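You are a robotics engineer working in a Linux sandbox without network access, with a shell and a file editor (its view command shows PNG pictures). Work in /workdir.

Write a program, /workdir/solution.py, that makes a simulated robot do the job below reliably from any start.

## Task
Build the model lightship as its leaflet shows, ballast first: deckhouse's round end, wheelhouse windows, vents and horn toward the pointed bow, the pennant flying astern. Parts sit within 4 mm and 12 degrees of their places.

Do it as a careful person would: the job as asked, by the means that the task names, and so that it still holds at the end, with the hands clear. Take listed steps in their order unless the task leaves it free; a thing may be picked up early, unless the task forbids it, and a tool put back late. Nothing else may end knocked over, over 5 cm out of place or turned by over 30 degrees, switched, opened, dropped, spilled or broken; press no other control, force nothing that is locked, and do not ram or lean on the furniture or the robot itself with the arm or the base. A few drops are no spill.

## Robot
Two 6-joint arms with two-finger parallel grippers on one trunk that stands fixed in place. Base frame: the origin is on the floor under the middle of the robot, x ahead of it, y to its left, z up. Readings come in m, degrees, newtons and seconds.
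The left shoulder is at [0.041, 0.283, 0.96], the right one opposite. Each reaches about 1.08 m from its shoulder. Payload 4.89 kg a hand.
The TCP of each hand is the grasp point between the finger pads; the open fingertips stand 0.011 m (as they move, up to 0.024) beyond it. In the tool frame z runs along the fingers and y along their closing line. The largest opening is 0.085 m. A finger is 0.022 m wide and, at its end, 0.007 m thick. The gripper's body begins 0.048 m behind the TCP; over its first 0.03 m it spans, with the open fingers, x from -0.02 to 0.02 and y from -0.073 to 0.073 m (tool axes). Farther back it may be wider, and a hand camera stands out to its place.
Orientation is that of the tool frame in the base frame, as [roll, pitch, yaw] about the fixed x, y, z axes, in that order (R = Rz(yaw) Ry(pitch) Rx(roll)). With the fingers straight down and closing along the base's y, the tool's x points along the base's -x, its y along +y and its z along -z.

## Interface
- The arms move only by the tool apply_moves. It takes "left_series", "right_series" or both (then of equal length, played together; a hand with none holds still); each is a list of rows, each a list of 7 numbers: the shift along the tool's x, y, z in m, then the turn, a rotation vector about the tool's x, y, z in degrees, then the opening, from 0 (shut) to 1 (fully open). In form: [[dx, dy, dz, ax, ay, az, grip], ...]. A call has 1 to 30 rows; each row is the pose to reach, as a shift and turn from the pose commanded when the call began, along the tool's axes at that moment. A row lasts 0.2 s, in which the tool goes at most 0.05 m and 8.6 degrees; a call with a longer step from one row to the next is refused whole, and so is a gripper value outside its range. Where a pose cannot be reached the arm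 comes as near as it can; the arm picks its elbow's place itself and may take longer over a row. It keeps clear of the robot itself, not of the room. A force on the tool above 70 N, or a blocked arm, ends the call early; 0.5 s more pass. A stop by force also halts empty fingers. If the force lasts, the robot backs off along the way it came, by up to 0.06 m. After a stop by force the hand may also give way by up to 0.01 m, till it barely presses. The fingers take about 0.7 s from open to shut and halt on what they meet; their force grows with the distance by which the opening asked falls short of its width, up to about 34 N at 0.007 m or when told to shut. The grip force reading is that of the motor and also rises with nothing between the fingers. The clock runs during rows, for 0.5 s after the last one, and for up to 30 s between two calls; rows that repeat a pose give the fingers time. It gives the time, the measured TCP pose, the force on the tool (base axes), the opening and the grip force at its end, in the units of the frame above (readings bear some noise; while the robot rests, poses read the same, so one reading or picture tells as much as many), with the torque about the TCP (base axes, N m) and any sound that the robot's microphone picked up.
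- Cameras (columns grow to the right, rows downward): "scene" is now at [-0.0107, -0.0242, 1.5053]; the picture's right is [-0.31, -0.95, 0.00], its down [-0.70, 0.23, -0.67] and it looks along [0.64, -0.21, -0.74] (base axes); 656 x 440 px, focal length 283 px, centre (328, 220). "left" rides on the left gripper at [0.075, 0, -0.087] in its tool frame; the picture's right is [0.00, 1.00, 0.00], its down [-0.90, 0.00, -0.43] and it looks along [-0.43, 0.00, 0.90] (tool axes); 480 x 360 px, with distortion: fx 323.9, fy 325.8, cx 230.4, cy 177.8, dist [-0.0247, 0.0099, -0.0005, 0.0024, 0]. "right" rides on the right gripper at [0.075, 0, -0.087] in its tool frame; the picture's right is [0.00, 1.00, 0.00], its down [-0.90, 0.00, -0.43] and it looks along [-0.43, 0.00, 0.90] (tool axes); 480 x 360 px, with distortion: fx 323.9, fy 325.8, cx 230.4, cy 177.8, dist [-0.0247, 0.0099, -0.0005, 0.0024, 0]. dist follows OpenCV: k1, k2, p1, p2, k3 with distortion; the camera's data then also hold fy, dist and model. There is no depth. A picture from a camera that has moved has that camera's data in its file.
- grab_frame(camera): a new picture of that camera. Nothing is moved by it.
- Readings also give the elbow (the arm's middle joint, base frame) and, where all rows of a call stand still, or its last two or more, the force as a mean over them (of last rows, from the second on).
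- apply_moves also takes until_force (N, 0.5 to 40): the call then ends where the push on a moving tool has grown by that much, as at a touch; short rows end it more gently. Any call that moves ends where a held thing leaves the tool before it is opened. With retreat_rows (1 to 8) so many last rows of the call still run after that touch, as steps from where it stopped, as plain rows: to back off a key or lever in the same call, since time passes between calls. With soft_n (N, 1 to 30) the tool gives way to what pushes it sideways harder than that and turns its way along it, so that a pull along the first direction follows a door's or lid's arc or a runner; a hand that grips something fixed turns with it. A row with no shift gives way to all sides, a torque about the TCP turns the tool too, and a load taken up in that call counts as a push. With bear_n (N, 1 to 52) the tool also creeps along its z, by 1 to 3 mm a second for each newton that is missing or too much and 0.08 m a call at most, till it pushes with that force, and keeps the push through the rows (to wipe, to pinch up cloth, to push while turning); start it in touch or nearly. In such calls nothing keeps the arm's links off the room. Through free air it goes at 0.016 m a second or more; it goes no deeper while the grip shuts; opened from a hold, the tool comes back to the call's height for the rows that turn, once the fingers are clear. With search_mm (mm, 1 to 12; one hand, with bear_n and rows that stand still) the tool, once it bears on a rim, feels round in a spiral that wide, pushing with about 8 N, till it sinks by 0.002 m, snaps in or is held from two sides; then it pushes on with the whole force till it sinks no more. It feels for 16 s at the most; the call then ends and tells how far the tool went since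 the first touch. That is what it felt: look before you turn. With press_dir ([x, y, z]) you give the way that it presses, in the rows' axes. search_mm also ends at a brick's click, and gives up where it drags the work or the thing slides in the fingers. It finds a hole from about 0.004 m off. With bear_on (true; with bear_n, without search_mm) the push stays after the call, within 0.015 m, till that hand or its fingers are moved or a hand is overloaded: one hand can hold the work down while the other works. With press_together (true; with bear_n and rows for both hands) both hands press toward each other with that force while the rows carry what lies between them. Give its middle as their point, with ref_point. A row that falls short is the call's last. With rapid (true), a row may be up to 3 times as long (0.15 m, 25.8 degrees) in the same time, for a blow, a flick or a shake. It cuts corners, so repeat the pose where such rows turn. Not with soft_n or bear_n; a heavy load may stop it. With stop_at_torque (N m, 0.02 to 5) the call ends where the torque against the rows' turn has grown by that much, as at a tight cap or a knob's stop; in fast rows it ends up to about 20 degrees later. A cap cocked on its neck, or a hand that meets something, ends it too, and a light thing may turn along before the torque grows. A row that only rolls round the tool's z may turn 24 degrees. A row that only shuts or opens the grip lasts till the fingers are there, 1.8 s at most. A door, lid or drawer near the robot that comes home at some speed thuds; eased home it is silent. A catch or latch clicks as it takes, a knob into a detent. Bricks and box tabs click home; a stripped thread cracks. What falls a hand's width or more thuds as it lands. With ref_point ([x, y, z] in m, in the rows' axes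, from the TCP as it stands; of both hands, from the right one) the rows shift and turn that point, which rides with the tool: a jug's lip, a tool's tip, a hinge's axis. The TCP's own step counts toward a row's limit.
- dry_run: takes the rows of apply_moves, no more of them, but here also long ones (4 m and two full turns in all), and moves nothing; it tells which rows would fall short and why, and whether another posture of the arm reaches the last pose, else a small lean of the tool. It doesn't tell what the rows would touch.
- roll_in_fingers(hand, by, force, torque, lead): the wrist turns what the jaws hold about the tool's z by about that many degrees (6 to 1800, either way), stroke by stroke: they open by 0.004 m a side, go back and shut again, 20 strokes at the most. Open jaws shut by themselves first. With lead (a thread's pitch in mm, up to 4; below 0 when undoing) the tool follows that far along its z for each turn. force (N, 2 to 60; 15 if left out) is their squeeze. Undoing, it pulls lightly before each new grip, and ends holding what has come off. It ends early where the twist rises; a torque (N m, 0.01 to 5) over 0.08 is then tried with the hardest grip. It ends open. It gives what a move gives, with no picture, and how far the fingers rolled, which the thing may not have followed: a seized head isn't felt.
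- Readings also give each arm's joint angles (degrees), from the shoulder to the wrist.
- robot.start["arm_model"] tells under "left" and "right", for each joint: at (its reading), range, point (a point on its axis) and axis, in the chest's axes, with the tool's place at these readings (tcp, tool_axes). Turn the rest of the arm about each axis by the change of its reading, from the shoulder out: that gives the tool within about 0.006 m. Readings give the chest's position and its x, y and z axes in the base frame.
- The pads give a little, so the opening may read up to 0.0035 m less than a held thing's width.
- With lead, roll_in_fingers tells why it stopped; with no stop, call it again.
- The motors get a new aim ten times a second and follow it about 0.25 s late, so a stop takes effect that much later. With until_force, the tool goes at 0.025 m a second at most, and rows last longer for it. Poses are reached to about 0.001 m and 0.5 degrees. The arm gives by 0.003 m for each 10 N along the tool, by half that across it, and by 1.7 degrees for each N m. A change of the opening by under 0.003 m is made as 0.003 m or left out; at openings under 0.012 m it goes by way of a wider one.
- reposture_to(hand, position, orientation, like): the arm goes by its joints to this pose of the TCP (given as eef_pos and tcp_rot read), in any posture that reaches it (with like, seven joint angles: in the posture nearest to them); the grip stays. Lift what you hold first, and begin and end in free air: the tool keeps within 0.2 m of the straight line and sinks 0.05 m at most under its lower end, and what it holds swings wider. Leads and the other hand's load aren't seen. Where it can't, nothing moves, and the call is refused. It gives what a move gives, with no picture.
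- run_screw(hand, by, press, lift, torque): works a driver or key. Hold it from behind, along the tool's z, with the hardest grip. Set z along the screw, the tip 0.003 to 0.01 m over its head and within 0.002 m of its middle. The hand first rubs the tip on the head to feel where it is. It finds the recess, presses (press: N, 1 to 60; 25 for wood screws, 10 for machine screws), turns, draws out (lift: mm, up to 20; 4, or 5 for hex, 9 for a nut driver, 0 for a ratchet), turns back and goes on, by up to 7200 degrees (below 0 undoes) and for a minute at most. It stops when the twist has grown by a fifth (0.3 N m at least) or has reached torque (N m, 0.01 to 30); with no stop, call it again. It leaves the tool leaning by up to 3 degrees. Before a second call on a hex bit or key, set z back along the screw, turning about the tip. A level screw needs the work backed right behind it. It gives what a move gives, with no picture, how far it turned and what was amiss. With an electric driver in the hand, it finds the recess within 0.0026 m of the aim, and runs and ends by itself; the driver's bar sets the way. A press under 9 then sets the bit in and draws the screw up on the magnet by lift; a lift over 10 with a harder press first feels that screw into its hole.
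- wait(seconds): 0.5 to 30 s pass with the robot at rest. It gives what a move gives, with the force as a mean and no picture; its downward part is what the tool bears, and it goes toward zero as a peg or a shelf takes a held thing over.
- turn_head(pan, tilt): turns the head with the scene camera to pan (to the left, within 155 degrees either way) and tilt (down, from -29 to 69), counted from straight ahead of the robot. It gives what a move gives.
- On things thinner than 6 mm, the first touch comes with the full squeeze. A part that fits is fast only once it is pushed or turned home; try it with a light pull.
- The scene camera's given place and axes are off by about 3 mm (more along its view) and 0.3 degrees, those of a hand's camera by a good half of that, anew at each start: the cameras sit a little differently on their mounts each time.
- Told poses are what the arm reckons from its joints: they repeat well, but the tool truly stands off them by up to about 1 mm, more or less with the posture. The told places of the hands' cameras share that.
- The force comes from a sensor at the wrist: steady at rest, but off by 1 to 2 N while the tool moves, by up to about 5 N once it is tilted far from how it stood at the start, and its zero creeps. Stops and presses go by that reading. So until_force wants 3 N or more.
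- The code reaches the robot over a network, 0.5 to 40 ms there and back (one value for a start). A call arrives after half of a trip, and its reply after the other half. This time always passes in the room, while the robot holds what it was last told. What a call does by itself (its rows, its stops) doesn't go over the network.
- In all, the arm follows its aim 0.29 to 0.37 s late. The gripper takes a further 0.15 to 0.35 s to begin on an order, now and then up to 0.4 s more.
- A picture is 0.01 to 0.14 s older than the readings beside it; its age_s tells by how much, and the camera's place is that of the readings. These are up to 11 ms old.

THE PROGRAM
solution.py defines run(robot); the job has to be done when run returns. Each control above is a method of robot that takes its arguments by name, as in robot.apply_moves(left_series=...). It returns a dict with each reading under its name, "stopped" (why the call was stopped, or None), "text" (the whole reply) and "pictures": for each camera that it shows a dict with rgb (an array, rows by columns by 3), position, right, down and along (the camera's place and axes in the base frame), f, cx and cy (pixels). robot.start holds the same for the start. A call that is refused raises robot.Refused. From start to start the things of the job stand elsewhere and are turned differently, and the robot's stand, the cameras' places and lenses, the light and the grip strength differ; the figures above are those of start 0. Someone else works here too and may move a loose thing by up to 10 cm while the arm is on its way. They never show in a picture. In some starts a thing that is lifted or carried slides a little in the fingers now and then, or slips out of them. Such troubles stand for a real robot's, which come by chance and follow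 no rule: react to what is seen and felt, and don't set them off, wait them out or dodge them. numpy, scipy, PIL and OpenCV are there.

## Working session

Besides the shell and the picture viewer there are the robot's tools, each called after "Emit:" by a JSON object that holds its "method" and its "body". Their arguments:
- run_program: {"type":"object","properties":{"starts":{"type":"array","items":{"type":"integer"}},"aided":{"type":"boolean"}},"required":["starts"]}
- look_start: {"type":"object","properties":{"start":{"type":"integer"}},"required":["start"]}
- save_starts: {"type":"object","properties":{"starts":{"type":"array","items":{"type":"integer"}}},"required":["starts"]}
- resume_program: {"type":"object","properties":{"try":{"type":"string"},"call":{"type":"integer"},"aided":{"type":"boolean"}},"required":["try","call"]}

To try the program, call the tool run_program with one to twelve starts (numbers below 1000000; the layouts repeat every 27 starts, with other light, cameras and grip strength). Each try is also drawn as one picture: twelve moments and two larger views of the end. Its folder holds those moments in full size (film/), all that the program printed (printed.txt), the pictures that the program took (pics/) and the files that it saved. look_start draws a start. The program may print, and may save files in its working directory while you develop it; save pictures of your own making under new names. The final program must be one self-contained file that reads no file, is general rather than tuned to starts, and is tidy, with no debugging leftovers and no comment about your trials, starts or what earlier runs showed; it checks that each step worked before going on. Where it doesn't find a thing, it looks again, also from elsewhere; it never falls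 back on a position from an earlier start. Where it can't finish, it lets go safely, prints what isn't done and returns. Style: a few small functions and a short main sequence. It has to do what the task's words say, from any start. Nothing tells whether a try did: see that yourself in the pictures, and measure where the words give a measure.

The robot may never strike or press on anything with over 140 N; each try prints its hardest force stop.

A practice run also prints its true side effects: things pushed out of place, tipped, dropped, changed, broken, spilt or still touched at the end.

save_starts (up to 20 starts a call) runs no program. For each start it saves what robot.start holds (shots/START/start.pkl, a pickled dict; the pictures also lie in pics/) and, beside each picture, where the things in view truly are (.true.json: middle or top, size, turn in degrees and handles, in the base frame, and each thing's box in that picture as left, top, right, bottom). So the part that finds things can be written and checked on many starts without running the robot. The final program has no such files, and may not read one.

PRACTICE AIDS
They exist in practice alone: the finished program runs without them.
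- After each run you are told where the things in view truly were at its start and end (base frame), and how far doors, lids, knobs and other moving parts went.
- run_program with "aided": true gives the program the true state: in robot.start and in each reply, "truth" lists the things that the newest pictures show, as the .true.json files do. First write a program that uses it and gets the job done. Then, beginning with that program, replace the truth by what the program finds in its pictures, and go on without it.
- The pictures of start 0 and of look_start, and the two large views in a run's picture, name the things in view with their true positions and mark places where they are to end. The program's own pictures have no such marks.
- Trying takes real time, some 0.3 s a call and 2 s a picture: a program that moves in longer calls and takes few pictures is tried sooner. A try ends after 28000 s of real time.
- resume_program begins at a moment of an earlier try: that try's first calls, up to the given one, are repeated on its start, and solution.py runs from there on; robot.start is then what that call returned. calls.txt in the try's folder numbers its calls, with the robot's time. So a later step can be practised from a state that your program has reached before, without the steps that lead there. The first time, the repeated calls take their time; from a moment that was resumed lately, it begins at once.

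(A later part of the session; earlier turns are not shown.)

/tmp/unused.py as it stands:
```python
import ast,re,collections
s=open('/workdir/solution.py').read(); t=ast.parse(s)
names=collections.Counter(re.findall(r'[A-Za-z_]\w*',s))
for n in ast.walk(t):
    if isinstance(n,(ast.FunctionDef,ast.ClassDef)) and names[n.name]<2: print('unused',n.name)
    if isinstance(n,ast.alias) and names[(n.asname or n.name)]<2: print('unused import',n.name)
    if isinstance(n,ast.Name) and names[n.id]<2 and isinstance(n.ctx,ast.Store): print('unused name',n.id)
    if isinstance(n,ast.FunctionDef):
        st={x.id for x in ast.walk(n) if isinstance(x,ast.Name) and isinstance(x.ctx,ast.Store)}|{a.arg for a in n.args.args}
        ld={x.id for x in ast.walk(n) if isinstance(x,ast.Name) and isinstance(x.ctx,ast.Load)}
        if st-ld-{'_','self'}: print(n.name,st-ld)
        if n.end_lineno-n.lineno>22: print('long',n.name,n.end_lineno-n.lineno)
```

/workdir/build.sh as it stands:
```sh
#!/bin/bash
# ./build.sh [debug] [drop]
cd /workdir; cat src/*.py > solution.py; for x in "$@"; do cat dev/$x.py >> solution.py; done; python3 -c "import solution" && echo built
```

```bash
cd /workdir; for d in runs/046_*; do echo "$d: $(grep -c MISS $d/log.txt) miss; $(grep -E 'LACK|SHORT|NOT SEATED|CHECK FAILED|MISHAP|REVIEW \[.[a-z]' $d/log.txt | cut -c1-90 | tr '\n' ';')"; done; ./build.sh; awk 'length>120' solution.py | wc -l; python /tmp/unused.py; sed -n '/    # ---- taking/,/    # ---- placing/p;/    # ---- steps/,$p' src/k_job.py
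```

```text
runs/046_start139: 1 miss; 
runs/046_start205: 0 miss; [451 812 1488 v101] MISHAP;
runs/046_start253: 2 miss; 
runs/046_start340: 3 miss; 
runs/046_start351: 3 miss; 
runs/046_start355: 1 miss; [79 156 280 v20] MISHAP;[95 184 319 v23]    LACK 3.3;[291 496 887 v67]    NOT SEATED fog horn [0.  0.4 2.6]mm [-0.3  0.2 -0.7]d e0.80/0.80;
built
0
unused run
    # ---- taking

    def confirm(self, part, pose, sights):
        """Checks with a last view that the part is still there; returns its pose as all the views show it."""
        shape, others = part.kind.shape, self.bench.on_ground(part)
        last = self.arm.sight(self.arm.view(), self.bench)
        last.expect(self.bench.placed(part))
        check = match(shape, pose, [last], others, (2, 2, 1, 2, 2, 4))
        if max(check.quality, check.edges) < 0.65 or length(moved(check.pose, shape.middle) - part.centre) > 3 * MM:
            raise Mishap('it has moved')
        views = [sight.view for sight in self.bench.sights_of(part, sights)] + 2 * [last.view]
        return fit(shape, check.pose, views, (2, 2, 2, 3, 3, 4), others, (1, 0.5, 0.3))[0]

    def take(self, part, plan, sights):
        """Goes over the part, grasps it and lifts it."""
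        arm, grasp = self.use(plan.sign), plan.grasp
        _, _, backed_off = tool_way(part.kind, levelled(plan.source @ grasp.pose, grasp.width))
        arm.travel(backed_off, self.obstacles(), grasp.width + 2 * PLAY)
        pose = self.confirm(part, plan.source, sights)
        tool, lifted, _ = tool_way(part.kind, levelled(pose @ grasp.pose, grasp.width))
        arm.slide(tool @ shift(z=-0.03))
        arm.go(straight(arm.pose, tool, 0.12) + [tool], until_force=10)
        off = moved(inverse(arm.pose), tool[:3, 3])
        arm.grip(0)
        if grasp.rough:
            grasp.width = arm.width
        if not max(MM, grasp.width - 4 * MM) < arm.width < grasp.width + 3 * MM:
            raise Mishap(f'the fingers shut to {arm.width / MM:.0f} mm, not on it')
        part.last_seen, part.pose = part.centre, None
        part.held, part.seated, part.offered = True, False, False
        arm.load = Load(part, shift(off[0], 0, off[2]) @ inverse(grasp.pose), grasp, tool @ inverse(grasp.pose))
        arm.slide(lifted, 0.3)

    def draw_inward(self):
        """Brings the load away from the table's edge while it is still low, as far as there is room."""
        arm, board, obstacles = self.arm, self.bench.board, self.obstacles()
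        outside = INNER_LINE - moved(inverse(board) @ arm.pose @ arm.load.pose, arm.load.kind.shape.middle)[1]
        steps = grid(np.linspace(-0.06, 0.06, 5), np.arange(outside, 0.02, -0.015), (0.005, 0.02, 0.04))
        for step in sorted(steps, key=lambda step: 0.2 * abs(step[0]) - step[1] + step[2]):
            goal = shift(*board[:3, :3] @ step) @ arm.pose
            if arm.reaches(goal) and arm.lack(arm.pose, goal, obstacles) <= 0:
                arm.slide(goal)
                return

    # ---- placing
    # ---- steps

    def deliver(self, part, plan, final):
        """Leaves the load at the plan's goal, and checks the seat if that is its place."""
        if final:
            part.offered = True
            self.stand(plan.goal, part.host)
            if self.bench.check_seat(part, [self.arm.view()]):
                self.bench.judge(part)
        else:
            put_down = self.stand if upright(plan.goal) and not plan.grasp.rough else self.lay_down
            put_down(plan.goal)
            part.stops += 1

    def carry(self, part, plan, sights, final):
        try:
            self.take(part, plan, sights)
            self.draw_inward()
            self.deliver(part, plan, final)
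        except Mishap:
            distrust(part.kind, plan.grasp)
            raise

    def set_aside(self, part, crowd):
        """Takes a part away from a crowded point; returns whether there was a way to."""
        sights = self.find(part)
        plan = plan_clearing(self.bench, part, crowd)
        if plan:
            self.carry(part, plan, sights, final=False)
        return plan is not None

    def dig_out(self, part):
        """Sets aside the neighbours of a part that can't be grasped, until it can be set aside itself."""
        crowd, part.digs = part.centre, part.digs + 1
        if part.digs > 3:
            raise Stuck(f'there is no way to grasp the {part.kind.name}')
        for _ in range(4):
            other = self.bench.in_the_way(part)
            if other is None or not self.set_aside(other, crowd) or self.set_aside(part, crowd):
                return

    def advance(self, part):
        """Finds the part and moves it once: to its place, or to where it can be taken better."""
        sights = self.find(part)
        if not self.bench.judge(part):
            plan, final = plan_step(self.bench, part)
            if plan:
                self.carry(part, plan, sights, final)
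            else:
                self.dig_out(part)

    def review(self):
        """Looks over the model, and notes any part that is no longer where it was seated."""
        bench = self.bench
        for x in (-0.15, 0, 0.15):
            views = self.study(moved(bench.board, np.array([x, 0, 0.13])), 0.26, *bench.parts)
            for part in [part for part in bench.parts if part.seated and part.kind is not BALLAST]:
                if abs(moved(inverse(bench.board), part.centre)[0] - x) < 0.075:
                    pose, edges = fit(part.kind.shape, part.pose, views, (1, 1, 1, 2, 2, 2), bench.on_ground(part))
                    part.seated = edges > 0.5 and length((pose - part.pose)[:3, 3]) < 4 * MM

    def stand_clear(self):
        for arm in self.arms.values():
            self.park(arm)

    def attempt(self, name, step, *arguments):
        """Does a step and returns whether it went well. After a mishap it frees the hand."""
        try:
            step(*arguments)
            return True
        except (Mishap, self.robot.Refused) as mishap:
            print(f'{name}: {mishap}')
            with suppress(Mishap, self.robot.Refused):
                self.recover()
            return False

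    def insist(self, name, step):
        if not any(self.attempt(name, step) for _ in range(8)):
            raise Stuck(f'too many mishaps with the {name}')

    def build(self):
        """Works on the first missing part until there is none. A review follows that, and any long struggle."""
        while missing := self.bench.missing():
            part = missing[0]
            if part.tries == 0:
                self.bench.prefer_forward(part)
            part.tries += 1
            if part.tries > MOST_TRIES:
                raise Stuck(f'too many mishaps with the {part.kind.name}')
            self.attempt(part.kind.name, self.advance, part)
            if not self.bench.missing() or part.tries % 4 == 0:
                self.insist('review', self.review)


def run(robot):
    builder = Builder(robot)
    try:
        builder.insist('board', builder.locate_board)
        builder.insist('survey', builder.survey)
        builder.build()
    except Stuck as reason:
        print(f'Giving up: {reason}.')
    with suppress(Stuck):
        builder.insist('parking', builder.stand_clear)
    left = [part.kind.name for part in builder.bench.missing()]
    print(f'Not in place: {", ".join(left)}.' if left else 'The lightship is built.')
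```

Emit:
{"method": "run_program", "body": {"starts": [356,360,361,363,364,366], "aided": false}}

```text
start 356: the program ran to its end; ended at 990 s after 542 calls; force stops 0; side effects: none; picture: runs/047_start356/film.png
truly, at the start (base frame, m): ballast block middle [0.866, 0.367, 0.762], turned -62.0 degrees; deckhouse middle [0.779, -0.303, 0.761], turned 121.0 degrees; blue pennant middle [0.674, 0.386, 0.783], turned -91.0 degrees; skylight middle [0.5, 0.443, 0.756], turned 113.0 degrees; mast middle [0.593, 0.443, 0.814], turned -84.0 degrees; lifeboat middle [0.649, 0.298, 0.754], turned -72.0 degrees; cowl vent middle [0.556, 0.073, 0.77], turned -19.0 degrees; ship funnel middle [0.735, -0.188, 0.782], turned 110.0 degrees; cowl vent middle [0.532, 0.128, 0.764], turned -74.0 degrees; wheelhouse middle [0.872, -0.249, 0.77], turned 143.0 degrees; mast middle [0.669, -0.303, 0.815], turned -84.0 degrees; fog horn middle [0.791, -0.158, 0.756], turned 60.0 degrees; windlass middle [0.627, -0.187, 0.764], turned -10.0 degrees; masthead lantern middle [0.864, 0.461, 0.764], turned -52.0 degrees; masthead lantern middle [0.529, 0.342, 0.764], turned 65.0 degrees; lightship hull middle [0.75, 0.087, 0.791], turned -84.0 degrees
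truly, at the end (base frame, m): deckhouse middle [0.751, 0.086, 0.841], turned -84.0 degrees; blue pennant middle [0.73, 0.286, 0.851], turned -85.0 degrees; skylight middle [0.735, 0.234, 0.83], turned 96.0 degrees; mast middle [0.739, 0.194, 0.874], turned -112.0 degrees; lifeboat middle [0.745, 0.145, 0.86], turned -84.0 degrees; cowl vent middle [0.753, 0.058, 0.868], turned -85.0 degrees; ship funnel middle [0.751, 0.083, 0.88], turned 139.0 degrees; cowl vent middle [0.749, 0.108, 0.868], turned -84.0 degrees; wheelhouse middle [0.756, 0.025, 0.868], turned -84.0 degrees; mast middle [0.761, -0.02, 0.874], turned -80.0 degrees; fog horn middle [0.756, 0.019, 0.9], turned -84.0 degrees; windlass middle [0.765, -0.067, 0.833], turned -84.0 degrees; masthead lantern middle [0.739, 0.194, 0.947], turned -65.0 degrees; masthead lantern middle [0.761, -0.02, 0.947], turned 35.0 degrees
The lightship is built.

start 360: the program ran to its end; ended at 1166 s after 623 calls; force stops 0; side effects: none; picture: runs/047_start360/film.png
truly, at the start (base frame, m): ballast block middle [0.882, 0.204, 0.762], turned 179.0 degrees; deckhouse middle [0.859, -0.4, 0.761], turned 43.0 degrees; blue pennant middle [0.87, 0.252, 0.783], turned -100.0 degrees; skylight middle [0.596, 0.128, 0.762], turned 20.0 degrees; mast middle [0.666, 0.277, 0.814], turned -91.0 degrees; lifeboat middle [0.688, -0.073, 0.762], turned -104.0 degrees; cowl vent middle [0.592, -0.014, 0.77], turned 37.0 degrees; ship funnel middle [0.579, -0.161, 0.782], turned 76.0 degrees; cowl vent middle [0.593, -0.239, 0.77], turned 177.0 degrees; wheelhouse middle [0.594, -0.292, 0.77], turned 121.0 degrees; mast middle [0.646, -0.473, 0.815], turned -91.0 degrees; fog horn middle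 [0.562, -0.393, 0.75], turned -9.0 degrees; windlass middle [0.68, -0.2, 0.764], turned 1.0 degrees; masthead lantern middle [0.573, 0.23, 0.758], turned -156.0 degrees; masthead lantern middle [0.57, 0.34, 0.752], turned 50.0 degrees; lightship hull middle [0.776, -0.096, 0.791], turned -91.0 degrees
truly, at the end (base frame, m): deckhouse middle [0.776, -0.096, 0.841], turned -92.0 degrees; blue pennant middle [0.781, 0.104, 0.851], turned -92.0 degrees; skylight middle [0.78, 0.053, 0.83], turned -92.0 degrees; mast middle [0.779, 0.012, 0.874], turned -112.0 degrees; lifeboat middle [0.778, -0.037, 0.86], turned -92.0 degrees; cowl vent middle [0.777, -0.074, 0.868], turned -92.0 degrees; ship funnel middle [0.777, -0.101, 0.88], turned 105.0 degrees; cowl vent middle [0.775, -0.125, 0.868], turned -92.0 degrees; wheelhouse middle [0.774, -0.158, 0.868], turned -92.0 degrees; mast middle [0.773, -0.203, 0.874], turned -67.0 degrees; fog horn middle [0.774, -0.163, 0.9], turned -92.0 degrees; windlass middle [0.772, -0.25, 0.833], turned 89.0 degrees; masthead lantern middle [0.773, -0.204, 0.947], turned 175.0 degrees; masthead lantern middle [0.778, 0.013, 0.947], turned -54.0 degrees
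fog horn: the right arm stopped short: stopped in row 9 (right hand): the force on the tool changed by as much as was asked; the commanded pose now lies on the row's line, as far along as the tool got
lantern: the left arm stopped short: stopped in row 7 (left hand): the held thing left the tool; the commanded pose is now the measured one
The lightship is built.

start 361: the program ran to its end; ended at 1070 s after 567 calls; force stops 0; side effects: none; picture: runs/047_start361/film.png
truly, at the start (base frame, m): ballast block middle [0.607, 0.255, 0.762], turned -137.0 degrees; deckhouse middle [0.75, -0.329, 0.761], turned -98.0 degrees; blue pennant middle [0.592, 0.311, 0.783], turned -30.0 degrees; skylight middle [0.553, 0.142, 0.756], turned -112.0 degrees; mast middle [0.662, 0.41, 0.814], turned -94.0 degrees; lifeboat middle [0.623, 0.032, 0.762], turned 105.0 degrees; cowl vent middle [0.692, 0.216, 0.77], turned -23.0 degrees; ship funnel middle [0.525, -0.286, 0.776], turned -39.0 degrees; cowl vent middle [0.566, -0.249, 0.77], turned 176.0 degrees; wheelhouse middle [0.557, -0.177, 0.77], turned -29.0 degrees; mast middle [0.608, -0.339, 0.815], turned -94.0 degrees; fog horn middle [0.536, 0.092, 0.747], turned -126.0 degrees; windlass middle [0.684, -0.246, 0.765], turned 136.0 degrees; masthead lantern middle [0.707, 0.289, 0.764], turned -177.0 degrees; masthead lantern middle [0.83, 0.269, 0.764], turned 180.0 degrees; blue child t-shirt middle [0.776, 0.582, 0.762], its own corners (two of the hem, then the upper outer ends) [[0.724, 0.562, 0.743], [0.781, 0.587, 0.742], [0.804, 0.518, 0.741], [0.741, 0.699, 0.741]], the middle of its top edge [0.824, 0.613, 0.742], 22% lying open
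truly, at the end (base frame, m): deckhouse middle [0.756, 0.031, 0.841], turned -94.0 degrees; blue pennant middle [0.77, 0.231, 0.851], turned -94.0 degrees; skylight middle [0.766, 0.18, 0.83], turned 86.0 degrees; mast middle [0.763, 0.14, 0.874], turned -106.0 degrees; lifeboat middle [0.76, 0.09, 0.86], turned 86.0 degrees; cowl vent middle [0.757, 0.053, 0.868], turned -96.0 degrees; ship funnel middle [0.756, 0.027, 0.88], turned -6.0 degrees; cowl vent middle [0.754, 0.003, 0.868], turned -94.0 degrees; wheelhouse middle [0.751, -0.03, 0.868], turned -94.0 degrees; mast middle [0.747, -0.075, 0.874], turned -88.0 degrees; fog horn middle [0.75, -0.036, 0.9], turned -94.0 degrees; windlass middle [0.744, -0.122, 0.833], turned 86.0 degrees; masthead lantern middle [0.763, 0.14, 0.947], turned -174.0 degrees; masthead lantern middle [0.748, -0.076, 0.947], turned 81.0 degrees
fog horn: the left arm stopped short: stopped in row 7 (left hand): the held thing left the tool; the commanded pose is now the measured one
The lightship is built.

start 363: the program ran to its end; ended at 899 s after 496 calls; force stops 0; side effects: none; picture: runs/047_start363/film.png
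truly, at the start (base frame, m): ballast block middle [0.762, 0.223, 0.762], turned -117.0 degrees; deckhouse middle [0.884, -0.328, 0.761], turned -170.0 degrees; blue pennant middle [0.627, 0.23, 0.783], turned -89.0 degrees; skylight middle [0.629, 0.154, 0.762], turned -122.0 degrees; mast middle [0.665, 0.317, 0.814], turned -84.0 degrees; cowl vent middle [0.917, 0.036, 0.77], turned -1.0 degrees; ship funnel middle [0.904, -0.39, 0.782], turned -141.0 degrees; cowl vent middle [0.889, -0.275, 0.771], turned 114.0 degrees; wheelhouse middle [0.636, -0.129, 0.77], turned 164.0 degrees; mast middle [0.748, -0.429, 0.815], turned -84.0 degrees; fog horn middle [0.683, -0.338, 0.756], turned 97.0 degrees; windlass middle [0.929, -0.245, 0.765], turned 65.0 degrees; masthead lantern middle [0.869, 0.283, 0.764], turned -95.0 degrees; masthead lantern middle [0.933, 0.249, 0.764], turned 102.0 degrees; lightship hull middle [0.825, -0.038, 0.791], turned -84.0 degrees
truly, at the end (base frame, m): deckhouse middle [0.826, -0.038, 0.841], turned -84.0 degrees; blue pennant middle [0.804, 0.161, 0.851], turned -84.0 degrees; skylight middle [0.809, 0.11, 0.83], turned 96.0 degrees; mast middle [0.814, 0.07, 0.874], turned -97.0 degrees; lifeboat middle [0.82, 0.021, 0.86], turned -83.0 degrees; cowl vent middle [0.824, -0.016, 0.868], turned -84.0 degrees; ship funnel middle [0.827, -0.042, 0.88], turned -60.0 degrees; cowl vent middle [0.829, -0.066, 0.868], turned -84.0 degrees; wheelhouse middle [0.833, -0.099, 0.868], turned -84.0 degrees; mast middle [0.837, -0.145, 0.874], turned -60.0 degrees; fog horn middle [0.833, -0.105, 0.9], turned -84.0 degrees; windlass middle [0.842, -0.192, 0.833], turned 96.0 degrees; masthead lantern middle [0.813, 0.07, 0.947],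 turned -97.0 degrees; masthead lantern middle [0.837, -0.145, 0.947], turned 64.0 degrees
truly, parts that move: gift box right front ear turns from 90 (shut) to 0 (open) degrees: -0 at the start, -0 to -0 on the way, -0 at the end
The lightship is built.

start 364: the program ran to its end; ended at 1019 s after 560 calls; force stops 0; side effects: none; picture: runs/047_start364/film.png
truly, at the start (base frame, m): ballast block middle [0.692, 0.377, 0.762], turned -178.0 degrees; deckhouse middle [0.847, -0.201, 0.761], turned -159.0 degrees; blue pennant middle [0.597, 0.309, 0.783], turned -3.0 degrees; skylight middle [0.875, 0.36, 0.762], turned -123.0 degrees; mast middle [0.642, 0.454, 0.814], turned -90.0 degrees; lifeboat middle [0.615, 0.161, 0.762], turned 66.0 degrees; cowl vent middle [0.668, 0.075, 0.77], turned 163.0 degrees; ship funnel middle [0.728, -0.27, 0.782], turned 18.0 degrees; cowl vent middle [0.55, 0.248, 0.764], turned -136.0 degrees; wheelhouse middle [0.775, -0.383, 0.757], turned -80.0 degrees; mast middle [0.643, -0.296, 0.815], turned -90.0 degrees; windlass middle [0.552, -0.257, 0.758], turned 155.0 degrees; masthead lantern middle [0.742, 0.322, 0.764], turned 81.0 degrees; masthead lantern middle [0.592, 0.36, 0.764], turned 113.0 degrees; lightship hull middle [0.762, 0.084, 0.791], turned -90.0 degrees; blue child t-shirt middle [0.743, 0.634, 0.762], its own corners (two of the hem, then the upper outer ends) [[0.693, 0.61, 0.743], [0.748, 0.64, 0.742], [0.776, 0.572, 0.741], [0.7, 0.749, 0.741]], the middle of its top edge [0.789, 0.669, 0.742], 22% lying open
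truly, at the end (base frame, m): deckhouse middle [0.762, 0.084, 0.841], turned -90.0 degrees; blue pennant middle [0.763, 0.284, 0.851], turned -90.0 degrees; skylight middle [0.763, 0.231, 0.83], turned 90.0 degrees; mast middle [0.762, 0.192, 0.874], turned -119.0 degrees; lifeboat middle [0.763, 0.143, 0.86], turned 89.0 degrees; cowl vent middle [0.762, 0.056, 0.868], turned -90.0 degrees; ship funnel middle [0.763, 0.081, 0.88], turned 43.0 degrees; cowl vent middle [0.763, 0.106, 0.868], turned -90.0 degrees; wheelhouse middle [0.762, 0.023, 0.868], turned -90.0 degrees; mast middle [0.762, -0.024, 0.874], turned -80.0 degrees; fog horn middle [0.762, 0.017, 0.9], turned -90.0 degrees; windlass middle [0.762, -0.071, 0.833], turned 90.0 degrees; masthead lantern middle [0.762, -0.024, 0.947], turned 65.0 degrees; masthead lantern middle [0.763, 0.192, 0.947], turned 92.0 degrees
The lightship is built.

start 366: the simulator could not run this start; take another
```

```bash
cd /workdir; ls runs | tail -7; ls runs/047_start366 2>&1 | head; tail -3 runs/047_start366/calls.txt runs/047_start366/printed.txt 2>&1; free -m | head -2
```

```text
046_start355
047_start356
047_start360
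047_start361
047_start363
047_start364
047_start366
pics
printed.txt
solution.py
tail: option used in invalid context -- 3
               total        used        free      shared  buff/cache   available
Mem:            3984         318        3702          13         173        3665
```

Emit:
{"method": "run_program", "body": {"starts": [368,370,371,373,375,376,393], "aided": false}}

```text
start 368: the program ran to its end; ended at 993 s after 569 calls; force stops 0; side effects: none; picture: runs/048_start368/film.png
truly, at the start (base frame, m): ballast block middle [0.697, 0.254, 0.762], turned -167.0 degrees; deckhouse middle [0.798, -0.396, 0.761], turned -114.0 degrees; blue pennant middle [0.792, 0.24, 0.783], turned -163.0 degrees; skylight middle [0.576, 0.177, 0.762], turned -78.0 degrees; mast middle [0.631, 0.307, 0.814], turned -93.0 degrees; lifeboat middle [0.824, 0.077, 0.762], turned -119.0 degrees; cowl vent middle [0.81, 0.003, 0.77], turned 88.0 degrees; ship funnel middle [0.667, -0.343, 0.782], turned -150.0 degrees; cowl vent middle [0.513, -0.141, 0.764], turned -7.0 degrees; wheelhouse middle [0.553, -0.523, 0.759], turned -2.0 degrees; mast middle [0.589, -0.442, 0.815], turned -93.0 degrees; fog horn middle [0.558, -0.349, 0.753], turned 126.0 degrees; windlass middle [0.71, -0.422, 0.765], turned 129.0 degrees; masthead lantern middle [0.885, 0.218, 0.764], turned 9.0 degrees; masthead lantern middle [0.728, 0.171, 0.764], turned -91.0 degrees; lightship hull middle [0.73, -0.069, 0.791], turned -93.0 degrees
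truly, at the end (base frame, m): deckhouse middle [0.731, -0.069, 0.841], turned -94.0 degrees; blue pennant middle [0.742, 0.13, 0.851], turned -94.0 degrees; skylight middle [0.739, 0.078, 0.83], turned -93.0 degrees; mast middle [0.737, 0.039, 0.874], turned -114.0 degrees; lifeboat middle [0.735, -0.01, 0.86], turned -92.0 degrees; cowl vent middle [0.732, -0.047, 0.868], turned -93.0 degrees; ship funnel middle [0.731, -0.073, 0.88], turned -129.0 degrees; cowl vent middle [0.729, -0.098, 0.868], turned -94.0 degrees; wheelhouse middle [0.727, -0.131, 0.868], turned -95.0 degrees; mast middle [0.724, -0.177, 0.874], turned -69.0 degrees; fog horn middle [0.726, -0.136, 0.9], turned -95.0 degrees; windlass middle [0.721, -0.224, 0.833], turned 87.0 degrees; masthead lantern middle [0.737, 0.038, 0.947], turned -8.0 degrees; masthead lantern middle [0.724, -0.177, 0.947], turned 75.0 degrees
fog horn: the right arm stopped short: stopped in row 4 (right hand): the held thing left the tool; the commanded pose is now the measured one
The lightship is built.

start 370: the program ran to its end; ended at 1101 s after 618 calls; force stops 0; side effects: none; picture: runs/048_start370/film.png
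truly, at the start (base frame, m): ballast block middle [0.652, 0.317, 0.762], turned -30.0 degrees; deckhouse middle [0.809, -0.465, 0.761], turned -46.0 degrees; blue pennant middle [0.676, 0.215, 0.783], turned 145.0 degrees; skylight middle [0.596, 0.061, 0.756], turned -36.0 degrees; mast middle [0.719, 0.27, 0.814], turned -96.0 degrees; lifeboat middle [0.681, -0.104, 0.762], turned -63.0 degrees; cowl vent middle [0.625, -0.025, 0.77], turned -150.0 degrees; ship funnel middle [0.617, -0.226, 0.782], turned -156.0 degrees; cowl vent middle [0.715, -0.179, 0.77], turned 25.0 degrees; wheelhouse middle [0.712, -0.402, 0.765], turned 54.0 degrees; mast middle [0.645, -0.476, 0.815], turned -96.0 degrees; fog horn middle [0.586, -0.069, 0.75], turned 174.0 degrees; windlass middle [0.618, -0.433, 0.764], turned 61.0 degrees; masthead lantern middle [0.783, 0.212, 0.764], turned 124.0 degrees; masthead lantern middle [0.922, 0.188, 0.764], turned -101.0 degrees; lightship hull middle [0.802, -0.11, 0.791], turned -96.0 degrees
truly, at the end (base frame, m): deckhouse middle [0.802, -0.111, 0.841], turned -95.0 degrees; blue pennant middle [0.822, 0.089, 0.851], turned -96.0 degrees; skylight middle [0.816, 0.038, 0.83], turned 84.0 degrees; mast middle [0.812, -0.003, 0.874], turned -127.0 degrees; lifeboat middle [0.807, -0.052, 0.86], turned -95.0 degrees; cowl vent middle [0.804, -0.089, 0.868], turned -95.0 degrees; ship funnel middle [0.802, -0.114, 0.88], turned -146.0 degrees; cowl vent middle [0.799, -0.139, 0.868], turned -95.0 degrees; wheelhouse middle [0.797, -0.172, 0.868], turned -95.0 degrees; mast middle [0.791, -0.217, 0.874], turned -74.0 degrees; fog horn middle [0.796, -0.177, 0.9], turned -95.0 degrees; windlass middle [0.786, -0.264, 0.833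], turned 84.0 degrees; masthead lantern middle [0.812, -0.002, 0.947], turned -165.0 degrees; masthead lantern middle [0.791, -0.217, 0.947], turned -124.0 degrees
funnel: the right arm stopped short: stopped in row 1 (right hand): the held thing left the tool; the commanded pose is now the measured one
The lightship is built.

start 371: the program ran to its end; ended at 880 s after 496 calls; force stops 0; side effects: none; picture: runs/048_start371/film.png
truly, at the start (base frame, m): ballast block middle [0.835, 0.25, 0.762], turned 59.0 degrees; deckhouse middle [0.733, -0.514, 0.76], turned 104.0 degrees; blue pennant middle [0.556, 0.291, 0.783], turned 130.0 degrees; skylight middle [0.579, 0.206, 0.762], turned 48.0 degrees; mast middle [0.623, 0.289, 0.814], turned -91.0 degrees; lifeboat middle [0.57, -0.073, 0.762], turned -21.0 degrees; cowl vent middle [0.575, 0.046, 0.77], turned -13.0 degrees; ship funnel middle [0.703, -0.326, 0.782], turned -157.0 degrees; cowl vent middle [0.549, -0.256, 0.77], turned -102.0 degrees; wheelhouse middle [0.836, -0.427, 0.77], turned -81.0 degrees; mast middle [0.608, -0.461, 0.815], turned -91.0 degrees; fog horn middle [0.527, -0.448, 0.753], turned 53.0 degrees; windlass middle [0.815, -0.283, 0.765], turned -93.0 degrees; masthead lantern middle [0.846, 0.18, 0.764], turned -56.0 degrees; masthead lantern middle [0.528, 0.151, 0.761], turned 97.0 degrees; lightship hull middle [0.735, -0.083, 0.791], turned -91.0 degrees
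truly, at the end (base frame, m): deckhouse middle [0.736, -0.083, 0.841], turned -91.0 degrees; blue pennant middle [0.74, 0.117, 0.851], turned -91.0 degrees; skylight middle [0.739, 0.065, 0.83], turned 89.0 degrees; mast middle [0.737, 0.025, 0.874], turned -106.0 degrees; lifeboat middle [0.737, -0.024, 0.86], turned -91.0 degrees; ship funnel middle [0.736, -0.087, 0.88], turned -154.0 degrees; cowl vent middle [0.735, -0.112, 0.868], turned -92.0 degrees; wheelhouse middle [0.734, -0.145, 0.868], turned -91.0 degrees; mast middle [0.733, -0.191, 0.874], turned -63.0 degrees; fog horn middle [0.734, -0.151, 0.9], turned -91.0 degrees; windlass middle [0.732, -0.238, 0.833], turned -91.0 degrees; masthead lantern middle [0.737, 0.024, 0.947], turned -61.0 degrees; masthead lantern middle [0.733, -0.19, 0.947], turned 52.0 degrees
The lightship is built.

start 373: the program ran to its end; ended at 1137 s after 598 calls; force stops 0; side effects: none; picture: runs/048_start373/film.png
truly, at the start (base frame, m): ballast block middle [0.554, 0.205, 0.76], turned -69.0 degrees; deckhouse middle [0.761, -0.482, 0.761], turned -29.0 degrees; blue pennant middle [0.91, 0.268, 0.783], turned -156.0 degrees; skylight middle [0.855, 0.232, 0.762], turned 78.0 degrees; mast middle [0.651, 0.307, 0.814], turned -93.0 degrees; lifeboat middle [0.578, 0.024, 0.762], turned -9.0 degrees; cowl vent middle [0.62, -0.082, 0.77], turned 113.0 degrees; ship funnel middle [0.551, -0.291, 0.757], turned 83.0 degrees; cowl vent middle [0.662, -0.205, 0.77], turned 94.0 degrees; wheelhouse middle [0.61, -0.496, 0.764], turned 135.0 degrees; mast middle [0.613, -0.442, 0.815], turned -93.0 degrees; fog horn middle [0.542, -0.196, 0.75], turned -15.0 degrees; windlass middle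 [0.562, -0.373, 0.764], turned -30.0 degrees; masthead lantern middle [0.701, 0.235, 0.764], turned 92.0 degrees; masthead lantern middle [0.811, 0.26, 0.764], turned 156.0 degrees; lightship hull middle [0.752, -0.069, 0.791], turned -93.0 degrees
truly, at the end (base frame, m): deckhouse middle [0.752, -0.069, 0.841], turned -93.0 degrees; blue pennant middle [0.762, 0.131, 0.851], turned -93.0 degrees; skylight middle [0.76, 0.079, 0.83], turned -93.0 degrees; mast middle [0.757, 0.039, 0.874], turned -113.0 degrees; lifeboat middle [0.755, -0.011, 0.86], turned -93.0 degrees; cowl vent middle [0.753, -0.047, 0.868], turned -92.0 degrees; ship funnel middle [0.752, -0.073, 0.88], turned -124.0 degrees; cowl vent middle [0.75, -0.098, 0.868], turned -93.0 degrees; wheelhouse middle [0.748, -0.131, 0.868], turned -93.0 degrees; mast middle [0.746, -0.176, 0.874], turned -56.0 degrees; fog horn middle [0.748, -0.136, 0.9], turned -93.0 degrees; windlass middle [0.743, -0.224, 0.833], turned -93.0 degrees; masthead lantern middle [0.746, -0.176, 0.947], turned 139.0 degrees; masthead lantern middle [0.757, 0.039, 0.947], turned 148.0 degrees
lifeboat: the fingers shut to 0 mm, not on it
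The lightship is built.

start 375: the program ran to its end; ended at 985 s after 528 calls; force stops 0; side effects: none; picture: runs/048_start375/film.png
truly, at the start (base frame, m): ballast block middle [0.799, 0.234, 0.762], turned -55.0 degrees; deckhouse middle [0.944, -0.382, 0.761], turned 76.0 degrees; blue pennant middle [0.608, 0.199, 0.783], turned 15.0 degrees; skylight middle [0.631, 0.264, 0.762], turned 116.0 degrees; mast middle [0.66, 0.333, 0.814], turned -85.0 degrees; lifeboat middle [0.615, 0.035, 0.762], turned -149.0 degrees; cowl vent middle [0.639, 0.115, 0.77], turned 33.0 degrees; ship funnel middle [0.722, -0.463, 0.776], turned 62.0 degrees; wheelhouse middle [0.637, -0.155, 0.77], turned 160.0 degrees; mast middle [0.725, -0.415, 0.815], turned -85.0 degrees; fog horn middle [0.742, -0.374, 0.764], turned -106.0 degrees; windlass middle [0.655, -0.335, 0.764], turned -142.0 degrees; masthead lantern middle [0.88, 0.31, 0.764], turned 82.0 degrees; masthead lantern middle [0.873, 0.192, 0.764], turned 103.0 degrees; lightship hull middle [0.812, -0.026, 0.791], turned -85.0 degrees; blue child t-shirt middle [0.746, 0.521, 0.762], its own corners (two of the hem, then the upper outer ends) [[0.698, 0.493, 0.743], [0.75, 0.527, 0.742], [0.784, 0.462, 0.741], [0.693, 0.631, 0.741]], the middle of its top edge [0.788, 0.559, 0.742], 22% lying open
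truly, at the end (base frame, m): deckhouse middle [0.812, -0.025, 0.841], turned -86.0 degrees; blue pennant middle [0.795, 0.173, 0.851], turned -85.0 degrees; skylight middle [0.799, 0.122, 0.83], turned 95.0 degrees; mast middle [0.802, 0.082, 0.874], turned -102.0 degrees; lifeboat middle [0.808, 0.033, 0.86], turned -86.0 degrees; cowl vent middle [0.81, -0.003, 0.868], turned -86.0 degrees; ship funnel middle [0.813, -0.03, 0.88], turned 144.0 degrees; cowl vent middle [0.813, -0.054, 0.868], turned -86.0 degrees; wheelhouse middle [0.815, -0.087, 0.868], turned -86.0 degrees; mast middle [0.821, -0.133, 0.874], turned -62.0 degrees; fog horn middle [0.815, -0.092, 0.9], turned -86.0 degrees; windlass middle [0.825, -0.18, 0.833], turned -85.0 degrees; masthead lantern middle [0.803, 0.082, 0.947], turned 77.0 degrees; masthead lantern middle [0.821, -0.133, 0.947], turned 167.0 degrees
truly, parts that move: gift box right front ear turns from 90 (shut) to 0 (open) degrees: -0 at the start, -0 to -0 on the way, -0 at the end; gift box right side turns from 90 (shut) to 0 (open) degrees: 0 at the start, 0 to 0 on the way, 0 at the end; gift box right back ear turns from 90 (shut) to 0 (open) degrees: 0 at the start, 0 to 0 on the way, 0 at the end; gift box right lid wing turns from 90 (shut) to 0 (open) degrees: 0 at the start, 0 to 0 on the way, 0 at the end
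The lightship is built.

start 376: the program ran to its end; ended at 854 s after 494 calls; force stops 0; side effects: none; picture: runs/048_start376/film.png
truly, at the start (base frame, m): ballast block middle [0.635, 0.174, 0.762], turned 149.0 degrees; deckhouse middle [0.768, -0.55, 0.761], turned -77.0 degrees; blue pennant middle [0.745, 0.163, 0.783], turned -42.0 degrees; skylight middle [0.645, 0.067, 0.762], turned -151.0 degrees; mast middle [0.709, 0.21, 0.814], turned -97.0 degrees; lifeboat middle [0.682, -0.161, 0.762], turned 5.0 degrees; cowl vent middle [0.611, -0.164, 0.77], turned 125.0 degrees; ship funnel middle [0.554, -0.427, 0.782], turned 23.0 degrees; cowl vent middle [0.558, -0.161, 0.747], turned 11.0 degrees; wheelhouse middle [0.677, -0.405, 0.77], turned -8.0 degrees; mast middle [0.621, -0.534, 0.815], turned -97.0 degrees; fog horn middle [0.857, -0.491, 0.756], turned 121.0 degrees; windlass middle [0.681, -0.46, 0.765], turned -31.0 degrees; masthead lantern middle [0.946, 0.14, 0.764], turned -34.0 degrees; masthead lantern middle [0.89, 0.144, 0.764], turned 59.0 degrees; lightship hull middle [0.785, -0.171, 0.791], turned -97.0 degrees
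truly, at the end (base frame, m): deckhouse middle [0.786, -0.171, 0.841], turned -97.0 degrees; blue pennant middle [0.809, 0.028, 0.851], turned -97.0 degrees; skylight middle [0.803, -0.024, 0.83], turned -97.0 degrees; mast middle [0.798, -0.064, 0.874], turned -12.0 degrees; lifeboat middle [0.793, -0.112, 0.86], turned 84.0 degrees; cowl vent middle [0.788, -0.149, 0.868], turned -97.0 degrees; ship funnel middle [0.785, -0.175, 0.88], turned 47.0 degrees; cowl vent middle [0.782, -0.2, 0.868], turned -97.0 degrees; wheelhouse middle [0.778, -0.232, 0.868], turned -97.0 degrees; mast middle [0.772, -0.278, 0.874], turned -85.0 degrees; fog horn middle [0.777, -0.238, 0.9], turned -97.0 degrees; windlass middle [0.766, -0.325, 0.833], turned 83.0 degrees; masthead lantern middle [0.798, -0.064, 0.947], turned -37.0 degrees; masthead lantern middle [0.772, -0.278, 0.947], turned 8.0 degrees
The lightship is built.

start 393: the program ran to its end; ended at 971 s after 527 calls; force stops 0; side effects: none; picture: runs/048_start393/film.png
truly, at the start (base frame, m): ballast block middle [0.544, 0.196, 0.762], turned 155.0 degrees; deckhouse middle [0.781, -0.482, 0.761], turned 80.0 degrees; blue pennant middle [0.535, 0.283, 0.777], turned -179.0 degrees; skylight middle [0.738, 0.153, 0.762], turned 176.0 degrees; mast middle [0.61, 0.28, 0.814], turned -90.0 degrees; lifeboat middle [0.566, 0.049, 0.762], turned 50.0 degrees; cowl vent middle [0.645, 0.005, 0.77], turned 25.0 degrees; ship funnel middle [0.576, -0.401, 0.782], turned 26.0 degrees; cowl vent middle [0.654, -0.166, 0.77], turned -28.0 degrees; wheelhouse middle [0.528, -0.329, 0.77], turned -123.0 degrees; mast middle [0.606, -0.47, 0.815], turned -90.0 degrees; fog horn middle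 [0.535, -0.469, 0.756], turned -147.0 degrees; windlass middle [0.649, -0.433, 0.765], turned -139.0 degrees; masthead lantern middle [0.65, 0.202, 0.764], turned -154.0 degrees; masthead lantern middle [0.796, 0.244, 0.764], turned 118.0 degrees; lightship hull middle [0.728, -0.091, 0.791], turned -90.0 degrees
truly, at the end (base frame, m): deckhouse middle [0.728, -0.091, 0.841], turned -90.0 degrees; blue pennant middle [0.73, 0.11, 0.851], turned -91.0 degrees; skylight middle [0.729, 0.057, 0.83], turned 89.0 degrees; mast middle [0.729, 0.018, 0.874], turned -106.0 degrees; lifeboat middle [0.729, -0.033, 0.86], turned 90.0 degrees; cowl vent middle [0.728, -0.069, 0.868], turned -91.0 degrees; ship funnel middle [0.728, -0.095, 0.88], turned 119.0 degrees; cowl vent middle [0.728, -0.12, 0.868], turned -90.0 degrees; wheelhouse middle [0.727, -0.153, 0.868], turned -90.0 degrees; mast middle [0.727, -0.199, 0.874], turned -76.0 degrees; fog horn middle [0.727, -0.158, 0.9], turned -90.0 degrees; windlass middle [0.727, -0.245, 0.833], turned 90.0 degrees; masthead lantern middle [0.727, -0.198, 0.947], turned -166.0 degrees; masthead lantern middle [0.729, 0.018, 0.947], turned 104.0 degrees
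The lightship is built.
```

```bash
cd /workdir && ls runs/048_start371/ && ls runs/048_start371/pics/*.png | tail -10 && tail -30 runs/048_start371/printed.txt; cat /tmp/sheet.py
```

```text
calls.txt
film
film.png
pics
printed.txt
solution.py
runs/048_start371/pics/507_left.png
runs/048_start371/pics/514_left.png
runs/048_start371/pics/517_left.png
runs/048_start371/pics/523_left.png
runs/048_start371/pics/526_left.png
runs/048_start371/pics/529_left.png
runs/048_start371/pics/534_right.png
runs/048_start371/pics/537_right.png
runs/048_start371/pics/540_right.png
runs/048_start371/pics/543_right.png
The lightship is built.
import sys,glob
from PIL import Image, ImageDraw
run=sys.argv[1]; ns=sys.argv[2:]
cols=5 if len(ns)>12 else 4 if len(ns)>6 else 3
w=1500//cols; h=w*3//4
W=Image.new('RGB',(w*cols,h*((len(ns)+cols-1)//cols)))
for i,n in enumerate(ns):
    f=glob.glob(f'/workdir/runs/{run}/pics/{int(n):03d}_*.png')[0]
    im=Image.open(f).rotate(180).resize((w,h)); ImageDraw.Draw(im).text((4,4),f.split('/')[-1],fill='yellow')
    W.paste(im,(w*(i%cols),h*(i//cols)))
W.save('/tmp/m.png')
```

```bash
cd /workdir && python /tmp/sheet.py 048_start371 526 529 534 537 540 543 && cmp solution.py runs/048_start371/solution.py && echo same; wc solution.py
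```

```text
same
 1872 11799 92398 solution.py
```

View /tmp/m.png

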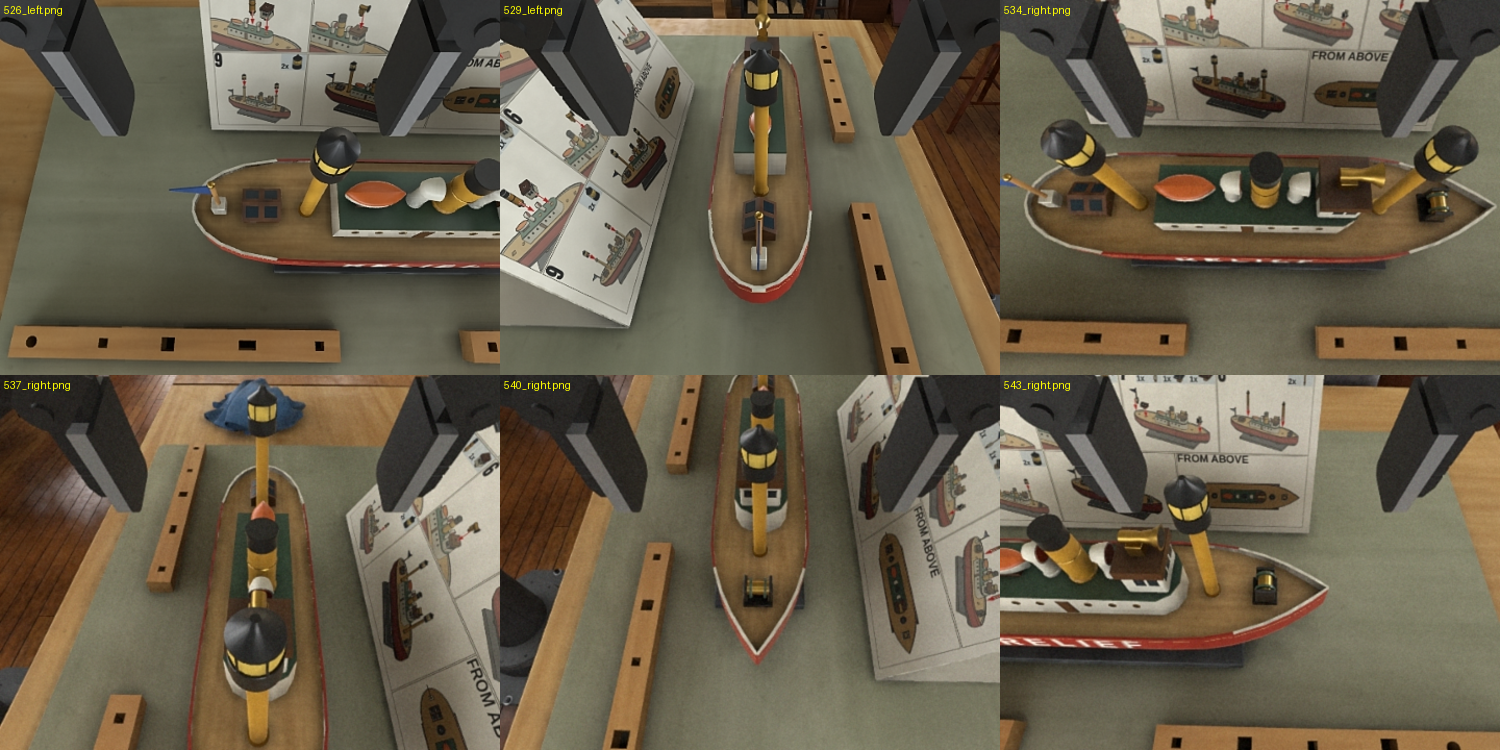

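View /workdir/runs/048_start371/film.png

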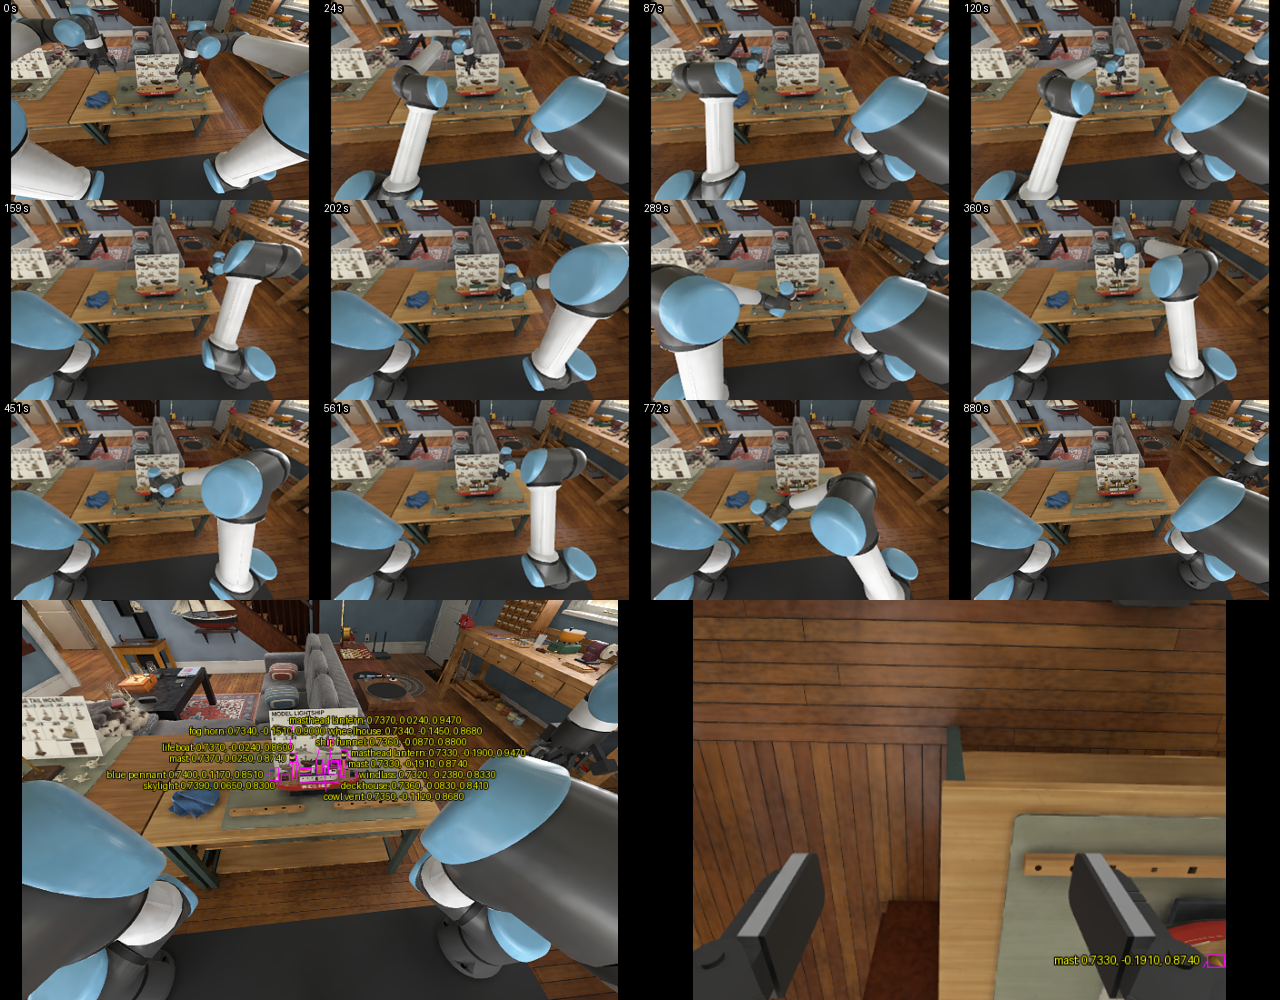

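```bash
cd /workdir && python -c "
from PIL import Image
a=Image.open('runs/048_start371/pics/534_right.png').rotate(180).crop((140,130,380,240)).resize((1200,550),Image.LANCZOS)
b=Image.open('runs/048_start371/pics/526_left.png').rotate(180).crop((300,130,480,240)).resize((900,550),Image.LANCZOS)
W=Image.new('RGB',(1200,1100));W.paste(a,(0,0));W.paste(b,(0,550));W.save('/tmp/z371.png')
"; python -m pyflakes solution.py 2>&1 | head; grep -nE "open\(|truth|imwrite|\.save\(|pickle|np\.load|start [0-9]|DEBUG|debug" solution.py | head; grep -n "print(" solution.py
```

```text
python3.13: No module named pyflakes
1838:            print(f'{name}: {mishap}')
1868:        print(f'Giving up: {reason}.')
1872:    print(f'Not in place: {", ".join(left)}.' if left else 'The lightship is built.')
```

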